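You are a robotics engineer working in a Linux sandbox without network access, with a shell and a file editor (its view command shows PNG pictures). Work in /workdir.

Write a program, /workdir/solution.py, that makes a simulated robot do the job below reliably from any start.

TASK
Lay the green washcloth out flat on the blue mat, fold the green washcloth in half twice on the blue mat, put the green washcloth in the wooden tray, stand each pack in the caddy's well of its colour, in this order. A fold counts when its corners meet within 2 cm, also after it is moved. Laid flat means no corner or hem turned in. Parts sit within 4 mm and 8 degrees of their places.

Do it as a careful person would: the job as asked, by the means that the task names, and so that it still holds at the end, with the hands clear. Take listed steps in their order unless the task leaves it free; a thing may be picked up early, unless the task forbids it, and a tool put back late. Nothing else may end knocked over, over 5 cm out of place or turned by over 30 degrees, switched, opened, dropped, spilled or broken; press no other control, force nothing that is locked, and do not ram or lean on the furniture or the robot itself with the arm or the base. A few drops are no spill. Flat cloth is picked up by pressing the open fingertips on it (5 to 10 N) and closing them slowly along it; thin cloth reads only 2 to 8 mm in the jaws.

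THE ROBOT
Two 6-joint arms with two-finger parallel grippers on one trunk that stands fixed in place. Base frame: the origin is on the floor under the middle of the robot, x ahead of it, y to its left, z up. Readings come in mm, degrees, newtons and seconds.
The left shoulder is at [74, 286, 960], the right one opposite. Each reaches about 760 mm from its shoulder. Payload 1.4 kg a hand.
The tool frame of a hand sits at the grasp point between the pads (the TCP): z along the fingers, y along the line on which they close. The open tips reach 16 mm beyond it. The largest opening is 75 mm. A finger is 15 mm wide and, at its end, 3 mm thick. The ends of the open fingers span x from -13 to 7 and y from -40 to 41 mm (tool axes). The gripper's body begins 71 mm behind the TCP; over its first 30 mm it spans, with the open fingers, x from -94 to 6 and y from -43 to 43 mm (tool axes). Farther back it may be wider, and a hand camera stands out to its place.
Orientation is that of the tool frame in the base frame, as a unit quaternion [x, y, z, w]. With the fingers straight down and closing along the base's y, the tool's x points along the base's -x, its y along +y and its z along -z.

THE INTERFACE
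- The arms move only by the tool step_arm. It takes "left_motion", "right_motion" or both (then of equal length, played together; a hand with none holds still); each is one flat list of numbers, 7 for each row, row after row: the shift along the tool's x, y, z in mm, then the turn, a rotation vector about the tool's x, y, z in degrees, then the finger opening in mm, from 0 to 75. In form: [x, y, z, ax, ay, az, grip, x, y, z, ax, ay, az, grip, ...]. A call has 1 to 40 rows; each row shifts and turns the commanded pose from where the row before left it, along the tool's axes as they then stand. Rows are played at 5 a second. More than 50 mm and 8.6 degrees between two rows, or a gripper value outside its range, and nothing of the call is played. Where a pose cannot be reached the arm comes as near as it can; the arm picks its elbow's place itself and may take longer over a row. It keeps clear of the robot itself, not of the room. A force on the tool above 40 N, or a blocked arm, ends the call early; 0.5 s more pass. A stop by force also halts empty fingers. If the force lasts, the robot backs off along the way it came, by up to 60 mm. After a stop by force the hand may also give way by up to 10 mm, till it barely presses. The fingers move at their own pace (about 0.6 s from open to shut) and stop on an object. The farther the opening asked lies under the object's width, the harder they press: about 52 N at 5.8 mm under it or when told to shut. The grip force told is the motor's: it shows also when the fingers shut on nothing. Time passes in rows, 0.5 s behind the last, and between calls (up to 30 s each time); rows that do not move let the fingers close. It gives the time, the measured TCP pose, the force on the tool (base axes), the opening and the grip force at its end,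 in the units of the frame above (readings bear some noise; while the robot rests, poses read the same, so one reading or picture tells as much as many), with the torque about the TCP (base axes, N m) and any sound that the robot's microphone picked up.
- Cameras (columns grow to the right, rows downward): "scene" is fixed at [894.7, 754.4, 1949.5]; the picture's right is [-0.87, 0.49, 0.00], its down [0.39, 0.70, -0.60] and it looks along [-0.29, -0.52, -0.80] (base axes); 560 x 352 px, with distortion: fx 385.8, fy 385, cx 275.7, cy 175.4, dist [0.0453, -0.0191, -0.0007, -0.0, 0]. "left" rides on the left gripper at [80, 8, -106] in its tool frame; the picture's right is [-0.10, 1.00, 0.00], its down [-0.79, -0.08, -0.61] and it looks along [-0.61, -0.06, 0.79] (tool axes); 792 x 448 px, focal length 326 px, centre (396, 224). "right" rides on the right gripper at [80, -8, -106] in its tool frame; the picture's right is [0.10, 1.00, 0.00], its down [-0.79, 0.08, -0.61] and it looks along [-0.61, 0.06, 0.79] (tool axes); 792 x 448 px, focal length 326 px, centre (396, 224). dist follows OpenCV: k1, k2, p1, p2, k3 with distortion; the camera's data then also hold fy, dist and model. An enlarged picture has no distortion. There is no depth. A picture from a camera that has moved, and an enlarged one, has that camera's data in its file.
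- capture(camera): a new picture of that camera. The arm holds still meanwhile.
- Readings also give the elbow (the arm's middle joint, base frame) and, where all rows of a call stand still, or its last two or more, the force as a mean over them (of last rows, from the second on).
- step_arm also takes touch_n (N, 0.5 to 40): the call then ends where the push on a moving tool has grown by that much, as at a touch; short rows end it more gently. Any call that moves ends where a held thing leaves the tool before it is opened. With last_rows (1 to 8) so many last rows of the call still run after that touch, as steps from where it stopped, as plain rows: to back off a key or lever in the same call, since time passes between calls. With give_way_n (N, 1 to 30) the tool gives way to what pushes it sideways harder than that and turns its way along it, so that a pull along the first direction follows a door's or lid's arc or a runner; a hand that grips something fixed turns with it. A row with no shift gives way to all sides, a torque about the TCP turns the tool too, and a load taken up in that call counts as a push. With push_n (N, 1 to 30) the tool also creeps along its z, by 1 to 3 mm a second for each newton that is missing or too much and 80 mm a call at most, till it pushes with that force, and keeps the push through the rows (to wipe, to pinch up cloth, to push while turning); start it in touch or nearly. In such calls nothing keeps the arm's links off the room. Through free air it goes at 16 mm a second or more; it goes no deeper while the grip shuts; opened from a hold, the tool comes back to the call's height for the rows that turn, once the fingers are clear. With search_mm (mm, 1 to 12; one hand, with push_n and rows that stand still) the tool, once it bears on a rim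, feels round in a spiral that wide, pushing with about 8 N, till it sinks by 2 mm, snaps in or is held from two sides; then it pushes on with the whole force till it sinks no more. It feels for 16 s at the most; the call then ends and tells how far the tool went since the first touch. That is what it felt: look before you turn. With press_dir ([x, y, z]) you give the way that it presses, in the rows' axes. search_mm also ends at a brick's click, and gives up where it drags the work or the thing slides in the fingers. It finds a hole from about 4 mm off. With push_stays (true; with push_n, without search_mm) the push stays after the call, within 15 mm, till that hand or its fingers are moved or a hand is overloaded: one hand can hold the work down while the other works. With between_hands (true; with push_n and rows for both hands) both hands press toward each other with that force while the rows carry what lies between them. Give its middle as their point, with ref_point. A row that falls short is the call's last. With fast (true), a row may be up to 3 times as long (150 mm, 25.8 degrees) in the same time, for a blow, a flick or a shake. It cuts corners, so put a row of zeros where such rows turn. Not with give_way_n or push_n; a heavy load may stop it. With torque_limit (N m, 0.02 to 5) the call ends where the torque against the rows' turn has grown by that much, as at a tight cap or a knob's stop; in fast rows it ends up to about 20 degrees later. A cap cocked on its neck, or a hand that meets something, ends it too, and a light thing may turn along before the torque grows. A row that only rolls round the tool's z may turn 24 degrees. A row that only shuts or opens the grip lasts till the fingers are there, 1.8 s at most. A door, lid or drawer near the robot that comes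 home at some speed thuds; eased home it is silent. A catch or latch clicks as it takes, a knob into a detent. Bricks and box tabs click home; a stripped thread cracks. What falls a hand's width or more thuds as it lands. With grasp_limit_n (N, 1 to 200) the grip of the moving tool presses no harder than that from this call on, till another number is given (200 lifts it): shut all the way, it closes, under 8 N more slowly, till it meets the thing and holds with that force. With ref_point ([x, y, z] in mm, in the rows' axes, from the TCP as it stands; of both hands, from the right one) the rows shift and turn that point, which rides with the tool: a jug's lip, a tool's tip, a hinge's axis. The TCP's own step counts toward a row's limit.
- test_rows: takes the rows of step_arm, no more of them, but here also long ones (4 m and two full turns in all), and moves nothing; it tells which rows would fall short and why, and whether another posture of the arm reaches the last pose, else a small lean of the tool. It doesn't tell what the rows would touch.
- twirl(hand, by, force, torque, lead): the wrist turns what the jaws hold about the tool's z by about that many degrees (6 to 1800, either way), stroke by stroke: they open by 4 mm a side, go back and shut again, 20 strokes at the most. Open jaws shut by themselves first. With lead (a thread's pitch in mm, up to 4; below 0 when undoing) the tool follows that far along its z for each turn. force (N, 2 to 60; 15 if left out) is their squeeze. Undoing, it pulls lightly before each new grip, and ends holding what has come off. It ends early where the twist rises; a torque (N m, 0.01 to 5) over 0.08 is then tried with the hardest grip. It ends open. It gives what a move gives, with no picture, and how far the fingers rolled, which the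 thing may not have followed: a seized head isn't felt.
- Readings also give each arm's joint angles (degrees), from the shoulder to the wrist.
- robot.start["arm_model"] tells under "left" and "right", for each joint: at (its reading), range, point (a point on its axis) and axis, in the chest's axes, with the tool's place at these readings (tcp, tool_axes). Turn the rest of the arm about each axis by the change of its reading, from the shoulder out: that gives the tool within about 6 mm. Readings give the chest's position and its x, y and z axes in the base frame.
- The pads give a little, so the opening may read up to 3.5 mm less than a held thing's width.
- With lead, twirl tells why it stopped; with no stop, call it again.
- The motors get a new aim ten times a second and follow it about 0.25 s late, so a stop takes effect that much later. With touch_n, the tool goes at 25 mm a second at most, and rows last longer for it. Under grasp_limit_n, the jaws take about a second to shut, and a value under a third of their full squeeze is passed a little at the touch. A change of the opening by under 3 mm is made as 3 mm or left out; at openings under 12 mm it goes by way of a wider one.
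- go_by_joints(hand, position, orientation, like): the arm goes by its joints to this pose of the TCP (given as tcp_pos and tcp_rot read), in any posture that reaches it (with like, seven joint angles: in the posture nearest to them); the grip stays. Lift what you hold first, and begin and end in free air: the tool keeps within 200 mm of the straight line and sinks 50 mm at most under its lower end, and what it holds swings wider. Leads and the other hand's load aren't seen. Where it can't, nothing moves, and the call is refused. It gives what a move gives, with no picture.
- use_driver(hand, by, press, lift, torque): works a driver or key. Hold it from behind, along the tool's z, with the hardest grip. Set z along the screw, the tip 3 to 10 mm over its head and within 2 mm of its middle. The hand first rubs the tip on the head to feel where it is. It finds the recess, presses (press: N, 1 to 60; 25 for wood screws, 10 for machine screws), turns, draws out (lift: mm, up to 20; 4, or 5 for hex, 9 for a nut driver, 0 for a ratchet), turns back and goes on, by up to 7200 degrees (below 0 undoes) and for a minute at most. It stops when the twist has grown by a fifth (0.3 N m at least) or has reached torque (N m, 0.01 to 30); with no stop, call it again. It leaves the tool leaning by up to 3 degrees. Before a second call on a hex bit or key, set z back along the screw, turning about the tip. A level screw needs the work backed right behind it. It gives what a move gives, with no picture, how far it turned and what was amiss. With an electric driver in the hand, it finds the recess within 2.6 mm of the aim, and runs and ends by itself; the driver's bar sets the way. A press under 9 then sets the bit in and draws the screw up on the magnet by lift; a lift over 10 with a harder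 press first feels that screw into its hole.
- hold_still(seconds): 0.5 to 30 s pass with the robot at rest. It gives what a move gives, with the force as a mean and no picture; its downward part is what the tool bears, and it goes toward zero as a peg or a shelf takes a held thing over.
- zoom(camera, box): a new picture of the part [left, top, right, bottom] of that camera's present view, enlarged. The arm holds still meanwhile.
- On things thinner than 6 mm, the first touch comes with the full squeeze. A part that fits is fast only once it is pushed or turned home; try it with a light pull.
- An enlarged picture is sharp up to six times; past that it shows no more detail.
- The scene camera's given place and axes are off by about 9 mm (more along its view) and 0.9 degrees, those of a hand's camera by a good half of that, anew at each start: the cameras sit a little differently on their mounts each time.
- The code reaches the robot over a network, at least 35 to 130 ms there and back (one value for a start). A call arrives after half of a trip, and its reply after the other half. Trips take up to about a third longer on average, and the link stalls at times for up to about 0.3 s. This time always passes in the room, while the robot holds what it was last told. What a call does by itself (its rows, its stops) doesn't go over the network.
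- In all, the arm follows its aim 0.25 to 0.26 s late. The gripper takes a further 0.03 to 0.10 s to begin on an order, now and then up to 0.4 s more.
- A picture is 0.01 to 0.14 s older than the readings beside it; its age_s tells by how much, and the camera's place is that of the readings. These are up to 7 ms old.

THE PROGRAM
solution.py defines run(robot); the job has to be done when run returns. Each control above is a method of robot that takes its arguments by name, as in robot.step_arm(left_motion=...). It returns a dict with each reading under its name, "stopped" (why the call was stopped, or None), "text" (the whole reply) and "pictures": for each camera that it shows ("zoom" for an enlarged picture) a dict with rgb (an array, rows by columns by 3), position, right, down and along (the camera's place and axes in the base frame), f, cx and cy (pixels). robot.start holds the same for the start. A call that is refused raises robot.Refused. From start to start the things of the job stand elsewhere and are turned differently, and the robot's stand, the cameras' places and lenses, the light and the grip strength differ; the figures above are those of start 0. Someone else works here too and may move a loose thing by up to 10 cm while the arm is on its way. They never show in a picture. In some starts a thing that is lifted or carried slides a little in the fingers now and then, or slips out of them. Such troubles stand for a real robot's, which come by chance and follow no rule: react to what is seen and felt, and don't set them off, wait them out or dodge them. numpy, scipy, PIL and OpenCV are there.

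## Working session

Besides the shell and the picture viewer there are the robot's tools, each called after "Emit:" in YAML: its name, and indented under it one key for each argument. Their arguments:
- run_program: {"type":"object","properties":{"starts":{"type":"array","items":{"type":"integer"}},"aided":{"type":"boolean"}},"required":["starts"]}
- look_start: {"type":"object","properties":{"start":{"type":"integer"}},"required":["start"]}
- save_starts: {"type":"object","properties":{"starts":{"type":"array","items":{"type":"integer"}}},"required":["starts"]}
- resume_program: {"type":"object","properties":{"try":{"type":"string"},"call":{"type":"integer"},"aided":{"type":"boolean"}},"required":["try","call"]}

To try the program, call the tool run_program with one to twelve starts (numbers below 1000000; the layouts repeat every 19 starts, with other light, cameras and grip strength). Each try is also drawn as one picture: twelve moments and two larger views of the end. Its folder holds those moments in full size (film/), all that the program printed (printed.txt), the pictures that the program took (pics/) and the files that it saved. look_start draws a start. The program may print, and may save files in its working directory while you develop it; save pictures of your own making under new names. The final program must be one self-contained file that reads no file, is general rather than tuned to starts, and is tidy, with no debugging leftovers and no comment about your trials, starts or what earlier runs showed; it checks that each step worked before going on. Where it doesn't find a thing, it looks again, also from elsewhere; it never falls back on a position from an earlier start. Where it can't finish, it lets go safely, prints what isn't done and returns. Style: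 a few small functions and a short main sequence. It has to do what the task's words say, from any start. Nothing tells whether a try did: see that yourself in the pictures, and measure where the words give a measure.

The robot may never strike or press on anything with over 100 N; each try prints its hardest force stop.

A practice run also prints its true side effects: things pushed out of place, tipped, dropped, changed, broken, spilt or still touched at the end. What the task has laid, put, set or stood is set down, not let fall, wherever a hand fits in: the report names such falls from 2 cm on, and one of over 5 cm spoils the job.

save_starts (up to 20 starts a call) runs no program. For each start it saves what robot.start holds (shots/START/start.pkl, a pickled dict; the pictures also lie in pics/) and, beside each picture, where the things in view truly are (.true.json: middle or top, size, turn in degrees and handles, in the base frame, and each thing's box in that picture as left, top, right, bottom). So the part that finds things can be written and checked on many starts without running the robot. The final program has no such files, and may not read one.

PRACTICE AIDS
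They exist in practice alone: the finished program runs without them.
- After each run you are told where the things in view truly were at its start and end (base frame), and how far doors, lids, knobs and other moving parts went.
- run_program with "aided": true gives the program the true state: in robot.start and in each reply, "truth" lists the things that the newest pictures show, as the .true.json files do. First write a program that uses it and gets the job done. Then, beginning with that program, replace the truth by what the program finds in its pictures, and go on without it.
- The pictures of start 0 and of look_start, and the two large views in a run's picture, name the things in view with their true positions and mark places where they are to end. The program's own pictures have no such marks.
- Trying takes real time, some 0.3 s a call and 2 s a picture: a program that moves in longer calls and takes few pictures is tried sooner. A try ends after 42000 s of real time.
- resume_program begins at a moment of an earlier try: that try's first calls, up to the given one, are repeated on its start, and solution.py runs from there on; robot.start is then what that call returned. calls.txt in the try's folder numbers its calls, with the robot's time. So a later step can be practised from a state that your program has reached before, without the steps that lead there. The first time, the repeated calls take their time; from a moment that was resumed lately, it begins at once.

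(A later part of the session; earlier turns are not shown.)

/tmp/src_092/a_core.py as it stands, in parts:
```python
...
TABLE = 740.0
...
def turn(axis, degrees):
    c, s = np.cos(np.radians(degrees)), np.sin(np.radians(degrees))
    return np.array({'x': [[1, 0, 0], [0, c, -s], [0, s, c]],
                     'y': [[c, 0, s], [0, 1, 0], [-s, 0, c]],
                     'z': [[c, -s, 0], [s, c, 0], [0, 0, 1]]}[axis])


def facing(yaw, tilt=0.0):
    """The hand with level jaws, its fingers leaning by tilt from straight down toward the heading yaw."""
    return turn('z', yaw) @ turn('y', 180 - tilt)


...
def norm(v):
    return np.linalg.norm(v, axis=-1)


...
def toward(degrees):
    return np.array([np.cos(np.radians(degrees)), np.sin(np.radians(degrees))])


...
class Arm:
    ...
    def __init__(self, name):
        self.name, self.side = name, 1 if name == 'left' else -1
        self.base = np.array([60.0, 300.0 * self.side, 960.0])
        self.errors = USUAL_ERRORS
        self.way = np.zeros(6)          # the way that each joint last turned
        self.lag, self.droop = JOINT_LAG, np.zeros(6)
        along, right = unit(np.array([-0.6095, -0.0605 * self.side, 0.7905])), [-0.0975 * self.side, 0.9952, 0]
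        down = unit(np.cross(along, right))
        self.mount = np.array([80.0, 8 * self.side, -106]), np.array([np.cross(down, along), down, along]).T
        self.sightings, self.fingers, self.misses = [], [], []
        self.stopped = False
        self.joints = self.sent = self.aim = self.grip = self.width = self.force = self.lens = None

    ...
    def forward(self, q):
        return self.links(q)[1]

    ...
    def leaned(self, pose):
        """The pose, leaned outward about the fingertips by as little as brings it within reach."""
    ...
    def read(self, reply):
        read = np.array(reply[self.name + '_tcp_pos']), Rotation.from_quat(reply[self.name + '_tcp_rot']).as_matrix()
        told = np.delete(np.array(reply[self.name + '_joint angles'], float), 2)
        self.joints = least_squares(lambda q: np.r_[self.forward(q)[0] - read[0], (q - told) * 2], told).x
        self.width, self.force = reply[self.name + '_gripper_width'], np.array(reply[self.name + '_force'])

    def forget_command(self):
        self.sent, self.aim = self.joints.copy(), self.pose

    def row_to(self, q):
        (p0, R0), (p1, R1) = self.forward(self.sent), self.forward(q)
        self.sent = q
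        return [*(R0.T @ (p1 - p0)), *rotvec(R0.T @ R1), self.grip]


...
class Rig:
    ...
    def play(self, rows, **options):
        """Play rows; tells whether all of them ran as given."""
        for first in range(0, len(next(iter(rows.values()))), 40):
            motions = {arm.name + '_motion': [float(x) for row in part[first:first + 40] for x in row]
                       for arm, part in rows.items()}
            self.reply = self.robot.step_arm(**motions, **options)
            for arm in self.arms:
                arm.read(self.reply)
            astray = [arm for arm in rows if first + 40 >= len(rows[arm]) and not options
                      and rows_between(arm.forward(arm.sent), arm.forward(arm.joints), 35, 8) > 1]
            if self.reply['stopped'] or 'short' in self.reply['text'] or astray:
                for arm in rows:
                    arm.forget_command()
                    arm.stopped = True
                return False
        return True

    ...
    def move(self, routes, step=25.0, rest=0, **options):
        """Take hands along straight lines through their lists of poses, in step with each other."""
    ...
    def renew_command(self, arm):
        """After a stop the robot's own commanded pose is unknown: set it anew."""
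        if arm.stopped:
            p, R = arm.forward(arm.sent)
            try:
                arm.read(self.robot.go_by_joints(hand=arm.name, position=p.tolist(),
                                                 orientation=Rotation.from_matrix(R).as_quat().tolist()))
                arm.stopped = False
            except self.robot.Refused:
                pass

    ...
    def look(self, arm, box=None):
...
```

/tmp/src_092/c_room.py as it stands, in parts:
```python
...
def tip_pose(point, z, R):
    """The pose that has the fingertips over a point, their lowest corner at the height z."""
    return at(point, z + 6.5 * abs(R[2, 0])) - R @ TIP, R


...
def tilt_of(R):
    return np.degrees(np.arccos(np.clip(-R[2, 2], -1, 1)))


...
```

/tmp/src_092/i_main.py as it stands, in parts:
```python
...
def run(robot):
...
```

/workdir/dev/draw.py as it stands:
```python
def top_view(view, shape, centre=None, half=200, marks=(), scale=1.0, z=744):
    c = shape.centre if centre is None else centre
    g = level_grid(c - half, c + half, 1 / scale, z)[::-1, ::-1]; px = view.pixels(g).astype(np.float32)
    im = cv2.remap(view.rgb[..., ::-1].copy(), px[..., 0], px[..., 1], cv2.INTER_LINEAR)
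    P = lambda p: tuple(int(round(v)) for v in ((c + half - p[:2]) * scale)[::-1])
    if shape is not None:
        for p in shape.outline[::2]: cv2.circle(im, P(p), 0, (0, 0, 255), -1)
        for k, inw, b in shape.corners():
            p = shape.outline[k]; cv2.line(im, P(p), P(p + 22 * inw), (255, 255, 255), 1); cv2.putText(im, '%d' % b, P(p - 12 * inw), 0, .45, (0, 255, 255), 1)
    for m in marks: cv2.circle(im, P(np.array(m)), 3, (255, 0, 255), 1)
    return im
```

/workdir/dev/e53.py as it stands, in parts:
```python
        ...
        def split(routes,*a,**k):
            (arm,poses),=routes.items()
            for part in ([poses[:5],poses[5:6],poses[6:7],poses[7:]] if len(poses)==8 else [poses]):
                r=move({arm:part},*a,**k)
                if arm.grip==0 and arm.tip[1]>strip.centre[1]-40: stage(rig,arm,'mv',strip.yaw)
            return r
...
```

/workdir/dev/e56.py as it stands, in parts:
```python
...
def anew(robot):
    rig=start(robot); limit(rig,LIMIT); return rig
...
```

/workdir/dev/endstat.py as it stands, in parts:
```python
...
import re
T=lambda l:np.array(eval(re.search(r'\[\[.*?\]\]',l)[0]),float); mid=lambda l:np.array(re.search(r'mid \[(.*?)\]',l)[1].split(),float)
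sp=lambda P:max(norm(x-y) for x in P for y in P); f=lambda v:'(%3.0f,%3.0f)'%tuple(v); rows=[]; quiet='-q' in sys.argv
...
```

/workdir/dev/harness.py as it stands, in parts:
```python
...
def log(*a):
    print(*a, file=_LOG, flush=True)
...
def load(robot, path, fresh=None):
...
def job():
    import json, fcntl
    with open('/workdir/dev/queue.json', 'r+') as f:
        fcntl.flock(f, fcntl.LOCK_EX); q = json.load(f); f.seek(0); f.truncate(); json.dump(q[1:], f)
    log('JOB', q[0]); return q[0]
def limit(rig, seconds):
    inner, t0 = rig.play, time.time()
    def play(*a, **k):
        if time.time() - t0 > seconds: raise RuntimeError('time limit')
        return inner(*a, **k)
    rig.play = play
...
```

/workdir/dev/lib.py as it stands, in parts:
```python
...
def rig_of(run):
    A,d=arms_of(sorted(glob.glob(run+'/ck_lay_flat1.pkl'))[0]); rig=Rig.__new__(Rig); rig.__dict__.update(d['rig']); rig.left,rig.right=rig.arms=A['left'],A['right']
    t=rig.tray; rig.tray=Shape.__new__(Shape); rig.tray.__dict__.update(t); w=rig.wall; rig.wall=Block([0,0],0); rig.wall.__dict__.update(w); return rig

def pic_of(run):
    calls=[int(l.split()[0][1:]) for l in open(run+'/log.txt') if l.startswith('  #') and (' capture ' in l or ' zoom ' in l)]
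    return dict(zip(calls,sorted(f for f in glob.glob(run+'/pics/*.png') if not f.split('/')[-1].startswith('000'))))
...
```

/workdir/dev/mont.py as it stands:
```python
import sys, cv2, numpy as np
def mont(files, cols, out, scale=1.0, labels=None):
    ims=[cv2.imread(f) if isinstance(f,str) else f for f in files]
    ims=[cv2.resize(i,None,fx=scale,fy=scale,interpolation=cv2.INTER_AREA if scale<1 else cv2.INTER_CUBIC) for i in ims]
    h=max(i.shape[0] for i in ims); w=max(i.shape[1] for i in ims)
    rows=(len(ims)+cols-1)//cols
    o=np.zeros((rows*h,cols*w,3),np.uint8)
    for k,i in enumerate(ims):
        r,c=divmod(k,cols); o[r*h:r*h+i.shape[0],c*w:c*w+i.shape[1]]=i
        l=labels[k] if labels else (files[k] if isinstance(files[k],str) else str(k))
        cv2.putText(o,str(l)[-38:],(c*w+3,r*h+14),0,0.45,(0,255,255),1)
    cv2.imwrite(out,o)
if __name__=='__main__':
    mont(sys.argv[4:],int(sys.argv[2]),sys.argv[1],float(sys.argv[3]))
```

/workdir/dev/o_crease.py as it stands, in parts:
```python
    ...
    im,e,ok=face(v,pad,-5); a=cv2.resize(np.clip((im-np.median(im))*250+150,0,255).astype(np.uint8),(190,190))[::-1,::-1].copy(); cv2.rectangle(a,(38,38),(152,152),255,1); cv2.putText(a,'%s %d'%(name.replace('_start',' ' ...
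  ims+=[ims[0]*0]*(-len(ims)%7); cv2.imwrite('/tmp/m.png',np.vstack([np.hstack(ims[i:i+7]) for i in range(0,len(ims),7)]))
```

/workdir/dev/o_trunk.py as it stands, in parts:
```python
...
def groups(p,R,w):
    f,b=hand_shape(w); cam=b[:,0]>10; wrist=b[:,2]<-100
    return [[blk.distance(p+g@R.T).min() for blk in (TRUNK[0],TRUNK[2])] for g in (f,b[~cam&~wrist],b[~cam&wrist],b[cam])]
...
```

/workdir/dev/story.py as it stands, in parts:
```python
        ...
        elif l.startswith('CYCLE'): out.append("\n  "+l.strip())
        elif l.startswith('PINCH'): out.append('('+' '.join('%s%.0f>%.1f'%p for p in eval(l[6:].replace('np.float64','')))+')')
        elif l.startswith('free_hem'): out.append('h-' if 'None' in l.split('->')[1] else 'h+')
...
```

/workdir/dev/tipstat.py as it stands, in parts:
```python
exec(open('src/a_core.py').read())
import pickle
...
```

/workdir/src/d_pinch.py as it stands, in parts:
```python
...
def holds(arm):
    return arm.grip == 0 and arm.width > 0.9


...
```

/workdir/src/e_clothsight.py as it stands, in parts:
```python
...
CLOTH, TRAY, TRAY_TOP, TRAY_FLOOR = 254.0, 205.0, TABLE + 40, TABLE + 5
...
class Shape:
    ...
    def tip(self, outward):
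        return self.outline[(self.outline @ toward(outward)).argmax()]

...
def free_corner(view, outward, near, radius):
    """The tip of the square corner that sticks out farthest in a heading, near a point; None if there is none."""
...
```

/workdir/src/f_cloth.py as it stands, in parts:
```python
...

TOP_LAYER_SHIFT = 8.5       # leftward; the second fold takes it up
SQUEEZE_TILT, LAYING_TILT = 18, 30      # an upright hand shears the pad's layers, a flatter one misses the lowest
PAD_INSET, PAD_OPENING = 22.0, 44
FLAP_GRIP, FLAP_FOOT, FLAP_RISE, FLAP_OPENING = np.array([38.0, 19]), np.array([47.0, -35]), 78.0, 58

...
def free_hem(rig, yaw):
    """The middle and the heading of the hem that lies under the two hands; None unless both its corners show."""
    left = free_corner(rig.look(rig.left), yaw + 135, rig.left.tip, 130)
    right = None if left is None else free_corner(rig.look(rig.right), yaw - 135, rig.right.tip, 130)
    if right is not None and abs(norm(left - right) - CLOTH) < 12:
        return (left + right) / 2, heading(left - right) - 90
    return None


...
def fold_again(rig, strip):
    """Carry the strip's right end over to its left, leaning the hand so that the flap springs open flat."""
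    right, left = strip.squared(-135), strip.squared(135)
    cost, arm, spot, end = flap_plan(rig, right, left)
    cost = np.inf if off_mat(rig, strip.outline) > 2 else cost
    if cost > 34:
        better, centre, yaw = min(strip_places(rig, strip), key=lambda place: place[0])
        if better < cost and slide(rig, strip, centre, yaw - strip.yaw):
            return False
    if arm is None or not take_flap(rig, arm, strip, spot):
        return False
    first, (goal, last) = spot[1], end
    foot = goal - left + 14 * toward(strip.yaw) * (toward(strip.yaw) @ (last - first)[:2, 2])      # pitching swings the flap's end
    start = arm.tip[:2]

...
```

```bash
cd /workdir && python3 - <<'EOF'
p='src/a_core.py'; s=open(p).read()
s=s.replace("""        self.stopped = False
        self.joints""","""        self.stopped, self.played = False, 0      # since the commanded pose was last set anew
        self.joints""")
s=s.replace("""                for arm in rows:
                    arm.forget_command()
                    arm.stopped = True
                return False
""","""                for arm in rows:
                    arm.forget_command()
                self.left.stopped = self.right.stopped = True
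                return False
""")
s=s.replace("""        self.sent = q
        return [*""","""        self.sent, self.played = q, self.played + 1
        return [*""")
s=s.replace('''        """After a stop the robot's own commanded pose is unknown: set it anew."""
        if arm.stopped:
            p, R = arm.forward(arm.sent)
            try:
                arm.read(self.robot.go_by_joints(hand=arm.name, position=p.tolist(),
                                                 orientation=Rotation.from_matrix(R).as_quat().tolist()))
                arm.stopped = False
''','''        """Rows are relative, so the robot's own commanded pose strays at a stop and in the long run: set it anew."""
        if arm.stopped or arm.played > 80 and not holds(arm):
            p, R = arm.forward(arm.sent)
            try:
                arm.read(self.robot.go_by_joints(hand=arm.name, position=p.tolist(),
                                                 orientation=Rotation.from_matrix(R).as_quat().tolist()))
                arm.stopped, arm.played = False, 0
''')
open(p,'w').write(s)
EOF
cat dev/lib.py | head -70; cat dev/hemstat.py | head -30; awk '/^SEE 9 /,/^SEE 10 /' runs/109_start34/log.txt | cut -c1-170 | head -70
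```

```text
import json,glob,pickle,os,sys
exec(''.join(open(f).read() for f in sorted(glob.glob('/workdir/src/[a-y]_*.py'))))
sys.path.insert(0,'/workdir/dev')
from mont import mont
np.set_printoptions(suppress=True,linewidth=220,precision=1)
def pic(path):
    d=json.load(open(path[:-4]+'.json')); d['rgb']=cv2.imread(path)[...,::-1].copy(); return d
def undump(d,arms=None):
    v=View(dict(rgb=d['rgb'],f=d['focal'][0],cx=d['centre'][0]+.5,cy=d['centre'][1]+.5),(d['place'],d['axes']))
    v.joints,v.way,v.width=d['joints'],d['way'],d['width']; v.arm=arms[d['arm']] if arms else Arm(d['arm'] or 'left'); return v
def arms_of(ck):
    d=pickle.load(open(ck,'rb')); A={}
    for s in d['arms']: a=Arm(s['name']); a.errors=np.r_[s['errors'],0,0][:17]; a.lens=s.get('lens'); A[a.name]=a
    return A,d
def run_view(path,arm,width=0):
    """a View with the calibrated pose, from a picture saved by a run"""
    d=pic(path); v=View(d); R=v.axes@arm.mount[1].T; U,_,W=np.linalg.svd(R); R=U@W
    q=arm.inverse((v.place-R@arm.mount[0],R)); v.place,v.axes=arm.camera_pose(arm.true_pose(q,0,arm.errors)); v.arm,v.joints,v.way,v.width=arm,q,np.zeros(6),width
    return v
exec(open('/workdir/dev/draw.py').read())

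def rig_of(run):
    A,d=arms_of(sorted(glob.glob(run+'/ck_lay_flat1.pkl'))[0]); rig=Rig.__new__(Rig); rig.__dict__.update(d['rig']); rig.left,rig.right=rig.arms=A['left'],A['right']
    t=rig.tray; rig.tray=Shape.__new__(Shape); rig.tray.__dict__.update(t); w=rig.wall; rig.wall=Block([0,0],0); rig.wall.__dict__.update(w); return rig

def pic_of(run):
    calls=[int(l.split()[0][1:]) for l in open(run+'/log.txt') if l.startswith('  #') and (' capture ' in l or ' zoom ' in l)]
    return dict(zip(calls,sorted(f for f in glob.glob(run+'/pics/*.png') if not f.split('/')[-1].startswith('000'))))
def shape_of(run,n):
    d,C=pickle.load(open(run+'/sh_%02d.pkl'%n,'rb')); s=Shape.__new__(Shape); s.__dict__.update(d); return s,C
def rect(v,c,half=110,step=0.7,z=747):
    g=level_grid(c-half,c+half,step,z)[::-1,::-1]; px=v.pixels(g).astype(np.float32)
    return cv2.remap(v.rgb[...,::-1].copy(),px[...,0],px[...,1],cv2.INTER_LINEAR),lambda p:tuple(int(round(x)) for x in ((c+half-p[:2])/step)[::-1])
def realigns(run):
    """each realign call of a run: stage, shape, true corners, view, point, fit"""
    import re
    rig=rig_of(run); P=pic_of(run); n=call=w=0; stage=''
    for l in open(run+'/log.txt'):
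        if l.startswith('SEE'): n=int(l.split()[1])
        if l.startswith('CHECKPOINT'): stage=l.split()[1]; k=0
        if l.startswith('  #'):
            call=int(l.split()[0][1:]); m=re.findall(r' w(-?[\d.]+)',l); w=float(m[0]) if m else w
        if l.startswith('realign'):
            f=P[call]; arm=rig.left if 'left' in f else rig.right; s,C=shape_of(run,n); k+=1
            yield stage,k,s,C,run_view(f,arm,w),np.array(eval(re.search(r'\) (\[.*?\]) 100',l)[1])),eval(l.split('->')[1])
exec(open('/workdir/dev/lib.py').read())
import re
for run in sorted(r for p in sys.argv[1:] for r in glob.glob('runs/'+p)):
  L=open(run+'/log.txt').read().split('\n')
  for k in [i for i,l in enumerate(L) if l.startswith('fold_once (')]:
    j=max(i for i in range(k) if L[i].startswith('CHECKPOINT fold_once')); m=re.search(r'S\((\[.*?\]) (\[.*?\]) yaw (\S+)',L[k]); c,sz,yaw=eval(m[1]),eval(m[2]),float(m[3])
    near=np.array(c)-sz[0]/2*toward(yaw); A=turn('z',yaw)[:2,:2]; out=[]; n=0
    for i in range(j,k):
        if L[i].startswith('free_hem'):
            m=re.search(r'-> \((\[.*?\]) (\S+)\)',L[i]); n+=not m and not out
            if m: out.append('(%3.0f,%3.0f %4.1f L%3.0f)'%(*((eval(m[1])-near)@A),float(m[2])-yaw,norm(np.subtract(*[eval(L[i-d].split('->')[1]) for d in (1,3)]))))
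    s=next(l for l in L[k:] if l.startswith('SEE')); C=np.array(re.findall(r'\((-?\d+),(-?\d+)\|(\d+)\)',L[k+3] if 'D(' in L[k+3] else L[k+2]),float)
    left=np.argsort(-C[:,1]); l_,r_=left[:2],left[2:]; l_=l_[np.argsort(C[l_,2])]; r_=r_[np.argsort(C[r_,2])]
    print(run[5:].replace('start','').ljust(7),'x%3.0f'%near[0],n,*out,L[k].split()[-1][0],*re.search(r'a (\S+) .*lack (\S+) fill (\S+)',s).groups(),'L(%3.0f,%3.0f) R(%3.0f,%3.0f)'%(*(C[l_[1]]-C[l_[0]])[:2],*(C[r_[1]]-C[r_[0]])[:2]),'top',re.search(r'top (\d+)',next(l for l in L[k:] if l.startswith('TRUE')))[1])
SEE 9 S([411.9, -16.5] [261.6, 261.4] yaw -2.0 a 1.01 u 0) views 2 lack 9.6 fill 0.955 [[292, 119], [543, 109], [537, -141], [283, -138]] [747.0, 744.0, 744.0, 744.0] 0.9
  #215 t=432.6 rt=0.4 capture  {'camera': 'scene'}
TRUE lay_flat [[292, 119, 747], [543, 109, 744], [537, -141, 744], [283, -138, 744]] mid [413. -14. 744.] open 0.99 top 750.0 spread 359
    lay_flat D(-122,132|747) C(129,122|744) B(123,-128|744) A(-131,-125|744)
CHECKPOINT fold_once2 215
  #216 t=438.4 rt=2.4 step_arm 25  l:[310.3, 111.4, 828.5] F[0.4, -0.4, 0.0] w47.9 r:[300.9, -127.0, 833.1] F[-1.3, -1.2, 0.4] w48.5 stops so far: 1
  #217 t=438.4 rt=0.5 capture  {'camera': 'left'}
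free_corner (132.07 [294.8, 117.8] 45) -> [298.2, 115.4]
  #218 t=438.4 rt=0.4 capture  {'camera': 'right'}
free_corner (-137.93 [281.7, -138.5] 45) -> [284.2, -135.2]
  #219 t=440.1 rt=0.7 step_arm 5  l:[310.4, 109.9, 781.6] F[-0.3, 0.6, 0.9] w47.9 r:[301.2, -123.0, 784.8] F[-0.2, 0.1, -0.3] w48.5 stops so far: 1
  #220 t=441.5 rt=0.6 step_arm 4  l:[314.8, 107.0, 784.3] F[0.1, 0.2, -0.3] w47.9 r:[306.2, -119.0, 785.8] F[0.6, -0.3, -0.3] w48.5 stops so far: 1
  #221 t=443.0 rt=1.6 step_arm 5  l:[313.9, 106.3, 760.1] F[0.4, 0.6, 2.6] w47.8 r:[302.6, -119.8, 759.4] F[-1.2, 0.0, 3.9] w48.5 stops so far: 1
  #222 t=443.8 rt=1.1 step_arm 1  l:[313.8, 106.2, 759.6] F[0.6, 1.5, 7.2] w47.8 r:[302.6, -119.7, 759.1] F[0.1, -0.3, 4.4] w48.5 stops so far: 1
  #223 t=444.5 rt=1.1 step_arm 1  l:[313.7, 106.0, 759.6] F[0.2, 0.7, 6.6] w47.8 r:[302.3, -119.6, 758.7] F[-0.5, -1.6, 7.7] w48.4 stops so far: 1
  #224 t=447.7 rt=7.4 step_arm 13  l:[309.8, 86.7, 760.5] F[-1.0, 1.3, 6.2] w4.3 r:[301.0, -100.3, 759.2] F[0.1, -3.2, 6.6] w3.2 stops so far: 1
  #225 t=448.9 rt=3.2 step_arm 3  l:[313.2, 89.0, 771.6] F[0.1, 0.2, -1.2] w4.3 r:[303.9, -101.7, 772.9] F[0.0, 0.4, 0.2] w3.0 stops so far: 1
pinch ({left:([312.6, 104.6] R(-13,0)) right:([299.7, -126.0] R(7,0))} [288.2, -10.3]) -> True
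PINCH [('l', 48, 4.3), ('r', 48, 3.0)]
take_hem ([[294.8, 117.8], [281.7, -138.5]] 1) -> True
  #226 t=450.6 rt=4.1 step_arm 6  l:[318.6, 92.5, 876.4] F[0.4, -0.6, -0.6] w4.3 r:[315.6, -103.6, 880.0] F[0.2, 0.0, 0.0] w3.0 stops so far: 1
  #227 t=455.4 rt=9.5 step_arm 21  l:[405.0, 87.1, 836.0] F[2.2, -1.5, -0.4] w4.3 r:[401.3, -106.1, 837.3] F[1.0, 0.6, 0.7] w3.0 stops so far: 1
  #228 t=455.4 rt=0.6 capture  {'camera': 'left'}
free_corner (132.96 [401.2, 88.0, 817.9] 130) -> None
free_hem (-2.04) -> None
  #229 t=456.4 rt=2.2 step_arm 2  l:[384.6, 87.7, 826.1] F[2.8, -1.8, -0.9] w4.3 r:[379.9, -104.8, 824.7] F[2.6, 1.5, -0.8] w3.0 stops so far: 1
  #230 t=456.4 rt=0.7 capture  {'camera': 'left'}
free_corner (132.96 [381.2, 88.4, 808.0] 130) -> [328.6, 129.5]
  #231 t=456.4 rt=0.6 capture  {'camera': 'right'}
free_corner (-137.04 [374.0, -110.2, 806.7] 130) -> None
free_hem (-2.04) -> None
  #232 t=457.6 rt=2.0 step_arm 2  l:[370.5, 87.5, 819.7] F[1.8, 0.0, -0.2] w4.3 r:[366.5, -104.0, 818.6] F[1.8, 1.4, 0.4] w3.0 stops so far: 1
  #233 t=457.6 rt=0.6 capture  {'camera': 'left'}
free_corner (132.96 [367.4, 88.0, 801.6] 130) -> [328.6, 129.5]
  #234 t=457.6 rt=0.6 capture  {'camera': 'right'}
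free_corner (-137.04 [360.9, -109.6, 800.5] 130) -> None
free_hem (-2.04) -> None
  #235 t=462.9 rt=12.1 step_arm 23  l:[404.1, 86.0, 835.8] F[1.6, -0.1, 0.4] w4.3 r:[400.8, -105.5, 838.1] F[1.7, 0.1, -1.6] w3.0 stops so far: 1
  #236 t=462.9 rt=0.6 capture  {'camera': 'left'}
free_corner (132.96 [400.3, 86.9, 817.7] 130) -> None
free_hem (-2.04) -> None
  #237 t=463.9 rt=2.5 step_arm 2  l:[385.8, 87.9, 826.3] F[1.5, -1.0, -0.1] w4.3 r:[381.0, -104.1, 825.9] F[1.2, 0.5, 0.2] w3.0 stops so far: 1
  #238 t=463.9 rt=0.5 capture  {'camera': 'left'}
free_corner (132.96 [382.5, 88.6, 808.2] 130) -> [326.9, 129.3]
  #239 t=463.9 rt=0.6 capture  {'camera': 'right'}
free_corner (-137.04 [375.0, -109.4, 807.9] 130) -> None
free_hem (-2.04) -> None
  #240 t=465.2 rt=3.1 step_arm 2  l:[370.8, 87.6, 819.9] F[1.3, -1.0, -0.1] w4.3 r:[366.2, -103.0, 819.5] F[1.7, 0.8, 0.0] w3.0 stops so far: 1
  #241 t=465.2 rt=0.5 capture  {'camera': 'left'}
free_corner (132.96 [367.7, 88.2, 801.8] 130) -> [327.0, 129.3]
  #242 t=465.2 rt=0.6 capture  {'camera': 'right'}
free_corner (-137.04 [360.6, -108.7, 801.4] 130) -> None
free_hem (-2.04) -> None
  #243 t=470.6 rt=12.9 step_arm 23  l:[405.7, 87.6, 837.5] F[2.1, -0.8, 1.1] w4.3 r:[401.1, -105.3, 837.8] F[1.1, 0.7, -0.5] w3.0 stops so far: 1
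  #244 t=470.6 rt=0.5 capture  {'camera': 'left'}
free_corner (132.96 [401.9, 88.5, 819.4] 130) -> None
free_hem (-2.04) -> None
  #245 t=471.6 rt=2.4 step_arm 2  l:[384.5, 89.4, 824.4] F[0.9, -1.5, 0.7] w4.3 r:[380.2, -102.5, 826.5] F[0.9, 1.3, -0.2] w3.0 stops so far: 1
  #246 t=471.6 rt=0.6 capture  {'camera': 'left'}
free_corner (132.96 [381.2, 90.1, 806.3] 130) -> [328.1, 128.5]
  #247 t=471.6 rt=0.6 capture  {'camera': 'right'}
free_corner (-137.04 [374.3, -107.9, 808.4] 130) -> None
free_hem (-2.04) -> None
  #248 t=472.7 rt=2.4 step_arm 2  l:[370.8, 89.4, 819.1] F[1.2, -1.0, 0.5] w4.3 r:[366.4, -103.6, 819.7] F[1.9, 0.7, -0.4] w3.0 stops so far: 1
  #249 t=472.7 rt=0.6 capture  {'camera': 'left'}
free_corner (132.96 [367.8, 90.0, 801.1] 130) -> [328.6, 128.7]
  #250 t=472.7 rt=0.6 capture  {'camera': 'right'}
free_corner (-137.04 [360.8, -109.2, 801.6] 130) -> [366.9, -111.0]
free_hem (-2.04) -> ([347.7, 8.8] 9.08)
  #251 t=474.2 rt=3.4 step_arm 4  l:[371.2, 114.8, 802.6] F[2.5, -1.6, -0.1] w4.3 r:[404.7, -74.3, 806.3] F[-1.0, -1.6, -0.4] w3.0 stops so far: 1
```

```bash
cd /workdir && cat > dev/o_hem.py <<'EOF'
# rectified pictures of the looks for the free hem: o_hem.py run first last ...
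exec(open('/workdir/dev/lib.py').read())
import re
ims=[]
for spec in sys.argv[1:]:
    pat,calls=spec.split(':'); run=glob.glob('runs/'+pat)[0]; rig=rig_of(run); P=pic_of(run); L=open(run+'/log.txt').read().split('\n')
    for c in map(int,calls.split(',')):
        f=P[c]; im=cv2.resize(cv2.imread(f),(396,224)); i=next(i for i,l in enumerate(L) if l.startswith('  #%d '%c))
        cv2.putText(im,'%s #%d %s %s'%(run[-2:],c,'L' if 'left' in f else 'R',L[i+1].split('->')[-1]),(2,14),0,.5,(0,255,255),1); ims.append(im)
ims+=[ims[0]*0]*(-len(ims)%3); cv2.imwrite('/tmp/m.png',np.vstack([np.hstack(ims[i:i+3]) for i in range(0,len(ims),3)]))
EOF
awk '/^SEE 19 /,0' runs/109_start34/log.txt | grep -A1 "capture" | grep -v "^--" | cut -c1-70 | sed -n 7,24p | paste - - ; awk '/^SEE 3 /,/^SEE 4 /' runs/109_start40/log.txt | grep -A1 "capture" | grep -v "^--" | cut -c1-70 | sed -n 7,30p | paste - -
```

```text
  #465 t=941.9 rt=0.7 capture  {'camera': 'left'}	free_corner (140.65 [406.2, 69.0, 823.0] 130) -> [374.5, 85.5]
  #466 t=941.9 rt=0.7 capture  {'camera': 'right'}	free_corner (-129.35 [424.2, -126.0, 821.0] 130) -> None
  #468 t=943.0 rt=0.6 capture  {'camera': 'left'}	free_corner (140.65 [385.3, 66.6, 811.4] 130) -> [374.4, 85.0]
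  #469 t=943.0 rt=0.8 capture  {'camera': 'right'}	free_corner (-129.35 [403.8, -126.8, 809.1] 130) -> None
  #471 t=944.1 rt=0.6 capture  {'camera': 'left'}	free_corner (140.65 [372.1, 65.2, 803.5] 130) -> [374.3, 85.2]
  #472 t=944.1 rt=0.7 capture  {'camera': 'right'}	free_corner (-129.35 [389.7, -127.8, 802.6] 130) -> None
  #474 t=949.4 rt=0.7 capture  {'camera': 'left'}	free_corner (140.65 [406.1, 69.0, 822.5] 130) -> None
  #476 t=950.4 rt=0.6 capture  {'camera': 'left'}	free_corner (140.65 [386.1, 67.7, 809.7] 130) -> [336.6, 78.1]
  #477 t=950.4 rt=0.7 capture  {'camera': 'right'}	free_corner (-129.35 [403.8, -126.1, 809.0] 130) -> None
  #95 t=178.6 rt=0.7 capture  {'camera': 'left'}	free_corner (134.45 [444.3, 107.2, 820.4] 130) -> None
  #97 t=179.7 rt=0.8 capture  {'camera': 'left'}	free_corner (134.45 [423.0, 106.8, 808.6] 130) -> None
  #99 t=180.8 rt=0.7 capture  {'camera': 'left'}	free_corner (134.45 [407.6, 106.4, 802.9] 130) -> None
  #101 t=186.2 rt=0.8 capture  {'camera': 'left'}	free_corner (134.45 [445.3, 107.4, 821.5] 130) -> None
  #103 t=187.3 rt=1.0 capture  {'camera': 'left'}	free_corner (134.45 [423.2, 106.0, 809.8] 130) -> None
  #105 t=188.5 rt=0.7 capture  {'camera': 'left'}	free_corner (134.45 [410.2, 106.8, 802.2] 130) -> None
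  #107 t=193.8 rt=0.7 capture  {'camera': 'left'}	free_corner (134.45 [445.5, 106.8, 824.2] 130) -> [427.8, 169.9]
  #108 t=193.8 rt=0.7 capture  {'camera': 'right'}	free_corner (-135.55 [442.2, -75.2, 821.1] 130) -> [382.7, -79.5]
  #110 t=195.2 rt=0.7 capture  {'camera': 'left'}	free_corner (124.75 [458.2, 129.5, 788.7] 130) -> [427.0, 172.1]
  #111 t=195.2 rt=0.8 capture  {'camera': 'right'}	free_corner (-145.25 [426.4, -49.4, 789.3] 130) -> [381.4, -79.8]
  #116 t=202.2 rt=0.5 capture  {'camera': 'scene'}	TRUE fold_once [[423, 162, 767], [419, 174, 744], [377, -80, 744], [37
  #117 t=202.2 rt=0.4 capture  {'camera': 'scene'}	  #118 t=207.3 rt=2.4 step_arm 21  l:[398.2, 155.8, 1009.3] F[1.0, 0.3
```

```bash
cd /workdir && python3 dev/o_hem.py '109_start34:230,231,234,250,465,466,472,476,477' '109_start40:95,99,105,107,108,110'
```

```text
(no output)
```

View /tmp/m.png

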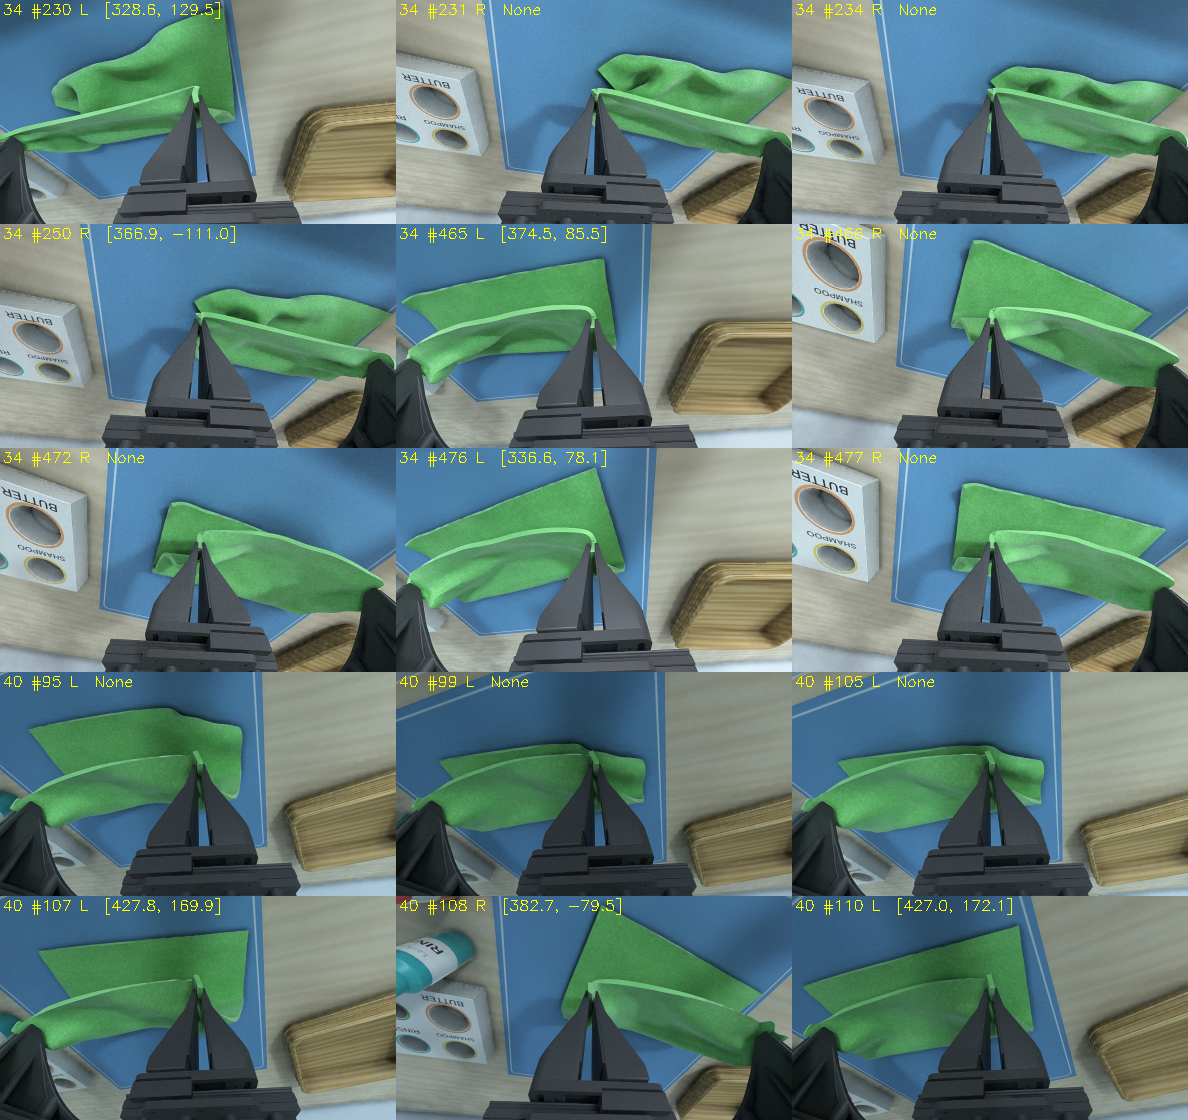

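```bash
cd /workdir && cat > dev/hemstat2.py <<'EOF'
exec(open('/workdir/dev/lib.py').read())
import re
for run in sorted(r for p in sys.argv[1:] for r in glob.glob('runs/'+p)):
  L=open(run+'/log.txt').read().split('\n')
  for k in [i for i,l in enumerate(L) if l.startswith('fold_once (')]:
    js=[i for i in range(k) if L[i].startswith('CHECKPOINT fold_once') or L[i].startswith('SEE')]; j=js[-1]
    m=re.search(r'S\((\[.*?\]) (\[.*?\]) yaw (\S+)',L[k]); c,sz,yaw=eval(m[1]),eval(m[2]),float(m[3])
    near=np.array(c)-sz[0]/2*toward(yaw); A=turn('z',yaw)[:2,:2]; out=''; w=''
    for i in range(j,k):
        if L[i].startswith('PINCH'): w='%.1f %.1f'%tuple(p[2] for p in eval(L[i][6:].replace('np.float64','')))
        if L[i].startswith('free_hem'):
            m=re.search(r'-> \((\[.*?\]) (\S+)\)',L[i])
            if m: out+='(%3.0f,%3.0f %3.0f L%3.0f)'%(*((eval(m[1])-near)@A),float(m[2])-yaw,norm(np.subtract(*[eval(L[i-d].split('->')[1]) for d in (1,3)])))
            else: out+='l' if not L[i-3].startswith('free_corner') else 'r' if 'None' in L[i-1] else 'd'
    s=next((l for l in L[k:] if l.startswith('SEE')),None)
    if not s or L[k].split()[-1]!='True': print(run[5:].replace('start','').ljust(7),w,out,'F'); continue
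    a,lack=map(float,re.search(r'a (\S+) .*lack (\S+)',s).groups()); C=np.array(eval(re.search(r'\[\[.*?\]\]',s)[0]),float); C=C[np.argsort(C[:,1])]
    print(run[5:].replace('start','').ljust(7),w,out,'a',a,'lack %.0f'%lack,'gaps %.0f %.0f'%(norm(C[2]-C[3]),norm(C[0]-C[1])))
EOF
python3 dev/hemstat2.py '083*' '088*' '092*' '109*'; python3 dev/endstat.py '092*' '109*' -q
```

```text
083_0   5.1 4.1 lll( 51, 13  -5 L253)l a 0.52 lack 16 gaps 3 13
083_10  4.2 3.4 r( 56, 14  -7 L254)( 55, 14  -8 L254) a 0.51 lack 8 gaps 5 10
083_17  3.7 4.0 ( 68,-15   5 L253)( 66,-16   6 L254) a 0.52 lack 13 gaps 2 10
083_3   4.3 3.5 l( 42, 27  -7 L257)l a 0.51 lack 12 gaps 9 14
088_19  4.5 3.6 ( 72, -2   4 L250)( 71, -1   4 L253) a 0.52 lack 17 gaps 8 12
088_20  5.9 3.5 ( 60, 18  -8 L259)( 61, 19  -8 L261) a 0.51 lack 8 gaps 7 17
088_21  4.1 3.6 l( 39,  0  -1 L255)( 39, -0  -1 L255) a 0.51 lack 14 gaps 5 14
088_22  4.0 2.6 llllllllllll F
088_22  4.2 3.4 ( 68, 25  -8 L258)( 69, 26  -8 L260) a 0.52 lack 12 gaps 4 13
088_23  4.5 4.5 l( 64, -9   3 L253)( 64, -9   3 L255) a 0.5 lack 8 gaps 2 8
088_24  4.3 3.6 ( 52, 12  -3 L255)( 52, 12  -2 L255) a 0.5 lack 13 gaps 3 19
088_25  4.1 2.8 (106, 21   1 L252)(104, 21   1 L254) a 0.42 lack 16 gaps 9 20
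088_26  3.8 3.8 l( 30,  2  -3 L254)( 30,  2  -3 L255) a 0.51 lack 11 gaps 4 16
092_27  6.1 3.8 l( 46,  5  -2 L254)( 46,  6  -2 L255) a 0.5 lack 14 gaps 2 13
092_28  4.5 3.9 l( 39, -6   2 L253)( 38, -8   2 L255) a 0.52 lack 20 gaps 5 10
092_29  4.8 4.4 llllllllllll F
092_29  4.6 3.6 r( 46,  8  -3 L255)( 45,  8  -3 L255) a 0.51 lack 8 gaps 5 17
092_30  4.3 3.1 lrrr( 44, 12  -5 L254)( 43, 14  -5 L255) a 0.52 lack 9 gaps 7 17
092_38  5.9 3.7 ( 43, 15  -8 L253)( 42, 16  -8 L254) a 0.53 lack 13 gaps 6 17
092_39  4.2 3.7 r( 47, 13  -3 L255)( 47, 14  -3 L255) a 0.51 lack 13 gaps 4 16
092_43  4.6 3.8 ( 49, 11  -4 L253)( 49, 11  -3 L253) a 0.51 lack 9 gaps 3 14
092_44  3.8 3.8 l( 44, -5   0 L253)( 43, -5   0 L251) a 0.51 lack 5 gaps 4 10
109_31  3.4 4.2 r( 74,-24 -16 L244)r a 0.49 lack 36 gaps 14 21
109_31  3.6 4.6 ll( 32, -7   7 L251)( 32, -8   6 L253) a 0.51 lack 12 gaps 8 10
109_32  4.9 3.8 r( 54, 13  -6 L254)( 53, 14  -6 L256) a 0.5 lack 12 gaps 5 17
109_33  3.9 4.0 lll( 53, 20  -6 L254)( 53, 20  -6 L256) a 0.51 lack 8 gaps 8 17
109_34  4.1 3.9 ( 53, 11  -2 L251)( 53, 11  -3 L251) a 0.51 lack 7 gaps 6 16
109_34  4.3 3.0 lrrlrrlr( 66, 23  11 L243)( 63, 28  14 L247) a 0.49 lack 24 gaps 19 10
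109_35  4.0 3.7 ( 50,  5  -1 L255)( 48,  6  -1 L255) a 0.51 lack 14 gaps 3 14
109_36  5.5 3.7 l( 37,  7  -2 L255)( 39,  7  -3 L255) a 0.52 lack 14 gaps 1 17
109_37  4.1 4.1 ( 54,  3  -1 L253)( 53,  2  -1 L253) a 0.53 lack 12 gaps 5 14
109_40  4.8 4.1 llllll( 68, 34 -10 L253)( 67, 34 -10 L256) a 0.49 lack 12 gaps 13 17
pad    mean [ 2.7  4.7 -1.9  6.2  6.6  6.3] sd [2.9 3.3 3.3 5.8 4.1 7. ]
tray   mean [ 0.9  8.5  2.1  3.1 -2.6  7.4] sd [6.9 9.2 4.8 5.  7.1 7.3]
change mean [-1.9  3.8  4.  -3.1 -9.2  1.1] sd [7.  8.5 3.7 2.5 5.6 4. ]
slope [0.5 1.  0.9 0.8 1.1 0.9] r [0.2 0.4 0.6 0.9 0.6 0.8]
tray spreads [11 12 13 13 13 14 15 15 16 16 16 19 25 41 42] ok 0.80
flap nulled  [ 6  8  9 11 13 13 13 15 15 16 16 17 21 33 37]
all nulled   [ 6  7  7  9 10 11 12 14 14 17 18 19 20 29 35]
```

```bash
cd /workdir && python3 - <<'EOF'
p='src/f_cloth.py'; s=open(p).read()
s=s.replace("TOP_LAYER_SHIFT = 8.5 ","TOP_LAYER_SHIFT = 6.5 ").replace("np.array([47.0, -35])","np.array([44.0, -38.5])")
s=s.replace("abs(norm(left - right) - CLOTH) < 12:","-6 < norm(left - right) - CLOTH < 10:")
s=s.replace("    if cost > 34:\n","    if cost > 26:\n")
open(p,'w').write(s)
EOF
for r in 088_start22 092_start29; do grep -n -m1 -B3 "^take_hem" <(awk '/CHECKPOINT fold_once1/,0' runs/$r/log.txt) | head -1 | cut -c1-120; done; grep -h "FLAP_FOOT, " src/f_cloth.py
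cat > dev/e57.py <<'EOF'
# landing variants of fold 1, from a moment just after the hem was pinched
def carry_hem2(rig, span, toe, stops, step=25.0, rest=1, pitch=0):
    routes = {arm: [] for arm in rig.arms}
    for arm, (middle, yaw, height) in itertools.product(rig.arms, stops):
        point, R = middle + arm.side * span / 2 * toward(yaw + 90), facing(yaw - toe * arm.side, pitch)
        lean = tilt_of(arm.leaned(tip_pose(point, TABLE + height, R))[1])
        routes[arm].append(tip_pose(point, TABLE + height - 1.4 * lean * np.clip(height / 200 - 0.2, 0, 1), R))
    return rig.move(routes, step, rest)
OLD=[(-25, 270), (-20, 240), (35, 197), (105, 135), (115, 100), (92, 82)]
BRUSH=[(-45, 270), (-50, 225), (-30, 208), (45, 188), (105, 135), (115, 100), (92, 82)]
def run(robot):
    J=job(); rig,more=load(robot,'/workdir/runs/'+J['ck'],fresh=1000); limit(rig,J.get('limit',700))
    for a in rig.arms: rig.renew_command(a)
    left,right=(a.tip[:2] for a in rig.arms); hem=(left+right)/2; yaw=more['args'][0]['yaw']; span=norm(left-right); log('span',span,'hem',hem); ims=[]
    def carry(stops,ds=0,toe=10,step=25,rest=1,pitch=0,**k): return carry_hem2(rig,span+ds,toe,[(hem+o*toward(yaw),yaw,u) for o,u in stops],step,rest,pitch)
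    try:
        carry([(5,120)])
        for v in J['variants']:
            path=globals()[v.get('path','OLD')]
            if v.get('shake'): carry([path[0]],**v); carry([(path[0][0]+s,270) for s in (35,-15,35,-15,35,0)],**{**v,'step':44,'rest':4})
            carry(path[:-2],**v,rest=0); carry(path[-2:]+[(76,72)],**{**v,'toe':10,'pitch':0,'step':25})
            views=[rig.look(a) for a in rig.arms]; c=[free_corner(w,yaw+135*a.side,a.tip,130) for w,a in zip(views,rig.arms)]
            C=np.array(rig.robot.truth['green washcloth']['own_corners'],float); F=C[np.argsort(C[:,2])[:2]]; F=F[np.argsort(-F[:,1])]; P=(F[:,:2]+rig.off-hem)@turn('z',yaw)[:2,:2]
            log('VAR',v,'seen',*['-' if x is None else '+' for x in c],'true',P.round().tolist(),'L %.0f'%norm(P[0]-P[1]),'F',(rig.right.force-rig.left.force)[1].round(1),'w',rig.left.width,rig.right.width)
            im=np.hstack([cv2.resize(w.rgb[:330,60:730,::-1],(240,118)) for w in views[::-1]]); cv2.putText(im,str(v),(2,12),0,.42,(0,255,255),1); ims.append(im)
    except Exception: log(traceback.format_exc())
    ims+=[ims[0]*0]*(-len(ims)%2); cv2.imwrite('vars.png',np.vstack([np.hstack(ims[i:i+2]) for i in range(0,len(ims),2)]))
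EOF
dev/build.sh dev/e57.py; python3 - <<'EOF'
import json
V=[{},{'ds':10},{},{'ds':-14},{'toe':-5},{'toe':22},{'path':'BRUSH'},{'shake':1},{'step':45},{'pitch':15}]
json.dump([dict(ck=c,variants=V) for c in ('092_start29/ck_fold_once1.pkl','088_start22/ck_fold_once1.pkl','109_start34/ck_fold_once2.pkl')],open('/workdir/dev/queue.json','w'))
EOF
```

```text
13-  #89 t=173.2 rt=4.0 step_arm 3  l:[354.2, 153.5, 772.6] F[-0.7, 1.2, -0.9] w4.0 r:[351.1, -52.0, 771.8] F[-0.1, 0.1,
12-  #88 t=179.7 rt=6.0 step_arm 3  l:[295.6, 17.4, 772.7] F[-0.7, -0.2, -1.5] w4.8 r:[297.7, -172.4, 770.8] F[1.4, 0.6,
FLAP_GRIP, FLAP_FOOT, FLAP_RISE, FLAP_OPENING = np.array([38.0, 19]), np.array([44.0, -38.5]), 78.0, 58
built
```

Emit:
resume_program:
  try: "092_start29"
  call: 88
  aided: true

```text
start 29: the program ran to its end; ended at 250 s after 45 calls; force stops 0; side effects: wash towel is still touched; picture: runs/111_start29/film.png
truly, at the start (base frame, mm): green washcloth middle [384.0, 284.0, 755.0], its own corners [[459.0, 289.0, 771.0], [459.0, 212.0, 743.0], [385.0, 157.0, 743.0], [272.0, 369.0, 744.0]], 48% lying open; blue mat top [478.0, -100.0, 741.0], turned -90.0 degrees; towel basket top [657.0, 241.0, 745.0], turned -116.0 degrees; baby shampoo bottle middle [362.0, -326.0, 795.0], turned 29.0 degrees; hair rinse bottle middle [347.0, -442.0, 790.0], turned -17.0 degrees; curl spray can middle [272.0, -307.0, 792.0], turned 62.0 degrees; hair butter jar middle [315.0, -528.0, 767.0], turned -25.0 degrees; scalp oil bottle middle [284.0, -359.0, 775.0], turned -90.0 degrees; hair foam bottle middle [391.0, -552.0, 782.0], turned 150.0 degrees; white hair wash caddy middle [538.0, -410.0, 755.0], turned -90.0 degrees; wooden tray middle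 [657.0, 241.0, 760.0], turned -116.0 degrees
truly, at the end (base frame, mm): green washcloth middle [393.0, -72.0, 764.0], its own corners [[356.0, 21.0, 810.0], [389.0, 13.0, 744.0], [309.0, -194.0, 744.0], [362.0, -179.0, 814.0]], 52% lying open; blue mat top [478.0, -100.0, 741.0], turned -90.0 degrees; towel basket top [657.0, 241.0, 745.0], turned -116.0 degrees; baby shampoo bottle middle [362.0, -326.0, 795.0], turned 29.0 degrees; curl spray can middle [272.0, -307.0, 792.0], turned 62.0 degrees; scalp oil bottle middle [284.0, -359.0, 775.0], turned -90.0 degrees; hair foam bottle middle [391.0, -552.0, 782.0], turned 150.0 degrees; white hair wash caddy middle [538.0, -410.0, 755.0], turned -90.0 degrees; wooden tray middle [657.0, 241.0, 760.0], turned -116.0 degrees
```

Emit:
resume_program:
  try: "088_start22"
  call: 89
  aided: true

```text
start 22: the program ran to its end; ended at 242 s after 45 calls; force stops 0; side effects: wash towel is still touched; picture: runs/112_start22/film.png
truly, at the start (base frame, mm): green washcloth middle [453.0, 415.0, 755.0], its own corners [[533.0, 416.0, 765.0], [523.0, 341.0, 743.0], [454.0, 293.0, 743.0], [347.0, 500.0, 744.0]], 46% lying open; blue mat top [528.0, 50.0, 741.0], turned -90.0 degrees; towel basket top [742.0, 369.0, 745.0], turned -102.0 degrees; baby shampoo bottle middle [441.0, -255.0, 795.0], turned -49.0 degrees; hair rinse bottle middle [472.0, -399.0, 790.0], turned 119.0 degrees; curl spray can middle [412.0, -330.0, 792.0], turned 169.0 degrees; hair butter jar middle [332.0, -356.0, 767.0], turned -20.0 degrees; scalp oil bottle middle [394.0, -392.0, 775.0], turned -177.0 degrees; hair foam bottle middle [351.0, -229.0, 782.0], turned 165.0 degrees; white hair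 wash caddy middle [588.0, -260.0, 755.0], turned -90.0 degrees
truly, at the end (base frame, mm): green washcloth middle [443.0, 59.0, 762.0], its own corners [[418.0, 151.0, 814.0], [376.0, 193.0, 744.0], [360.0, -65.0, 744.0], [404.0, -43.0, 822.0]], 55% lying open; blue mat top [528.0, 50.0, 741.0], turned -90.0 degrees; towel basket top [742.0, 369.0, 745.0], turned -102.0 degrees; baby shampoo bottle middle [441.0, -255.0, 795.0], turned -49.0 degrees; hair rinse bottle middle [472.0, -399.0, 790.0], turned 119.0 degrees; hair foam bottle middle [351.0, -229.0, 782.0], turned 165.0 degrees; white hair wash caddy middle [588.0, -260.0, 755.0], turned -90.0 degrees; wooden tray middle [742.0, 369.0, 760.0], turned -102.0 degrees
```

Emit:
resume_program:
  try: "109_start34"
  call: 225
  aided: true

```text
start 34: the program ran to its end; ended at 518 s after 45 calls; force stops 0; side effects: wash towel is still touched; picture: runs/113_start34/film.png
truly, at the start (base frame, mm): green washcloth middle [342.0, 305.0, 755.0], its own corners [[420.0, 310.0, 766.0], [415.0, 238.0, 744.0], [352.0, 184.0, 743.0], [230.0, 383.0, 744.0]], 46% lying open; blue mat top [428.0, -50.0, 741.0], turned -90.0 degrees; towel basket top [599.0, 305.0, 745.0], turned -98.0 degrees; baby shampoo bottle middle [353.0, -402.0, 795.0], turned 94.0 degrees; hair rinse bottle middle [426.0, -523.0, 790.0], turned -110.0 degrees; curl spray can middle [305.0, -529.0, 792.0], turned -43.0 degrees; hair butter jar middle [285.0, -424.0, 767.0], turned -76.0 degrees; scalp oil bottle middle [356.0, -527.0, 775.0], turned -2.0 degrees; hair foam bottle middle [263.0, -329.0, 782.0], turned 129.0 degrees; white hair wash caddy middle [488.0, -360.0, 755.0], turned -90.0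 degrees
truly, at the end (base frame, mm): green washcloth middle [400.0, -4.0, 762.0], its own corners [[383.0, 87.0, 827.0], [335.0, 135.0, 746.0], [311.0, -122.0, 744.0], [374.0, -117.0, 812.0]], 55% lying open; blue mat top [428.0, -50.0, 741.0], turned -90.0 degrees; towel basket top [599.0, 305.0, 745.0], turned -98.0 degrees; baby shampoo bottle middle [353.0, -402.0, 795.0], turned 94.0 degrees; hair rinse bottle middle [426.0, -523.0, 790.0], turned -110.0 degrees; curl spray can middle [305.0, -529.0, 792.0], turned -43.0 degrees; hair butter jar middle [285.0, -424.0, 767.0], turned -76.0 degrees; scalp oil bottle middle [356.0, -527.0, 775.0], turned -2.0 degrees; hair foam bottle middle [263.0, -329.0, 782.0], turned 129.0 degrees; white hair wash caddy middle [488.0, -360.0, 755.0], turned -90.0 degrees; wooden tray middle [599.0, 305.0, 760.0], turned -98.0 degrees
```

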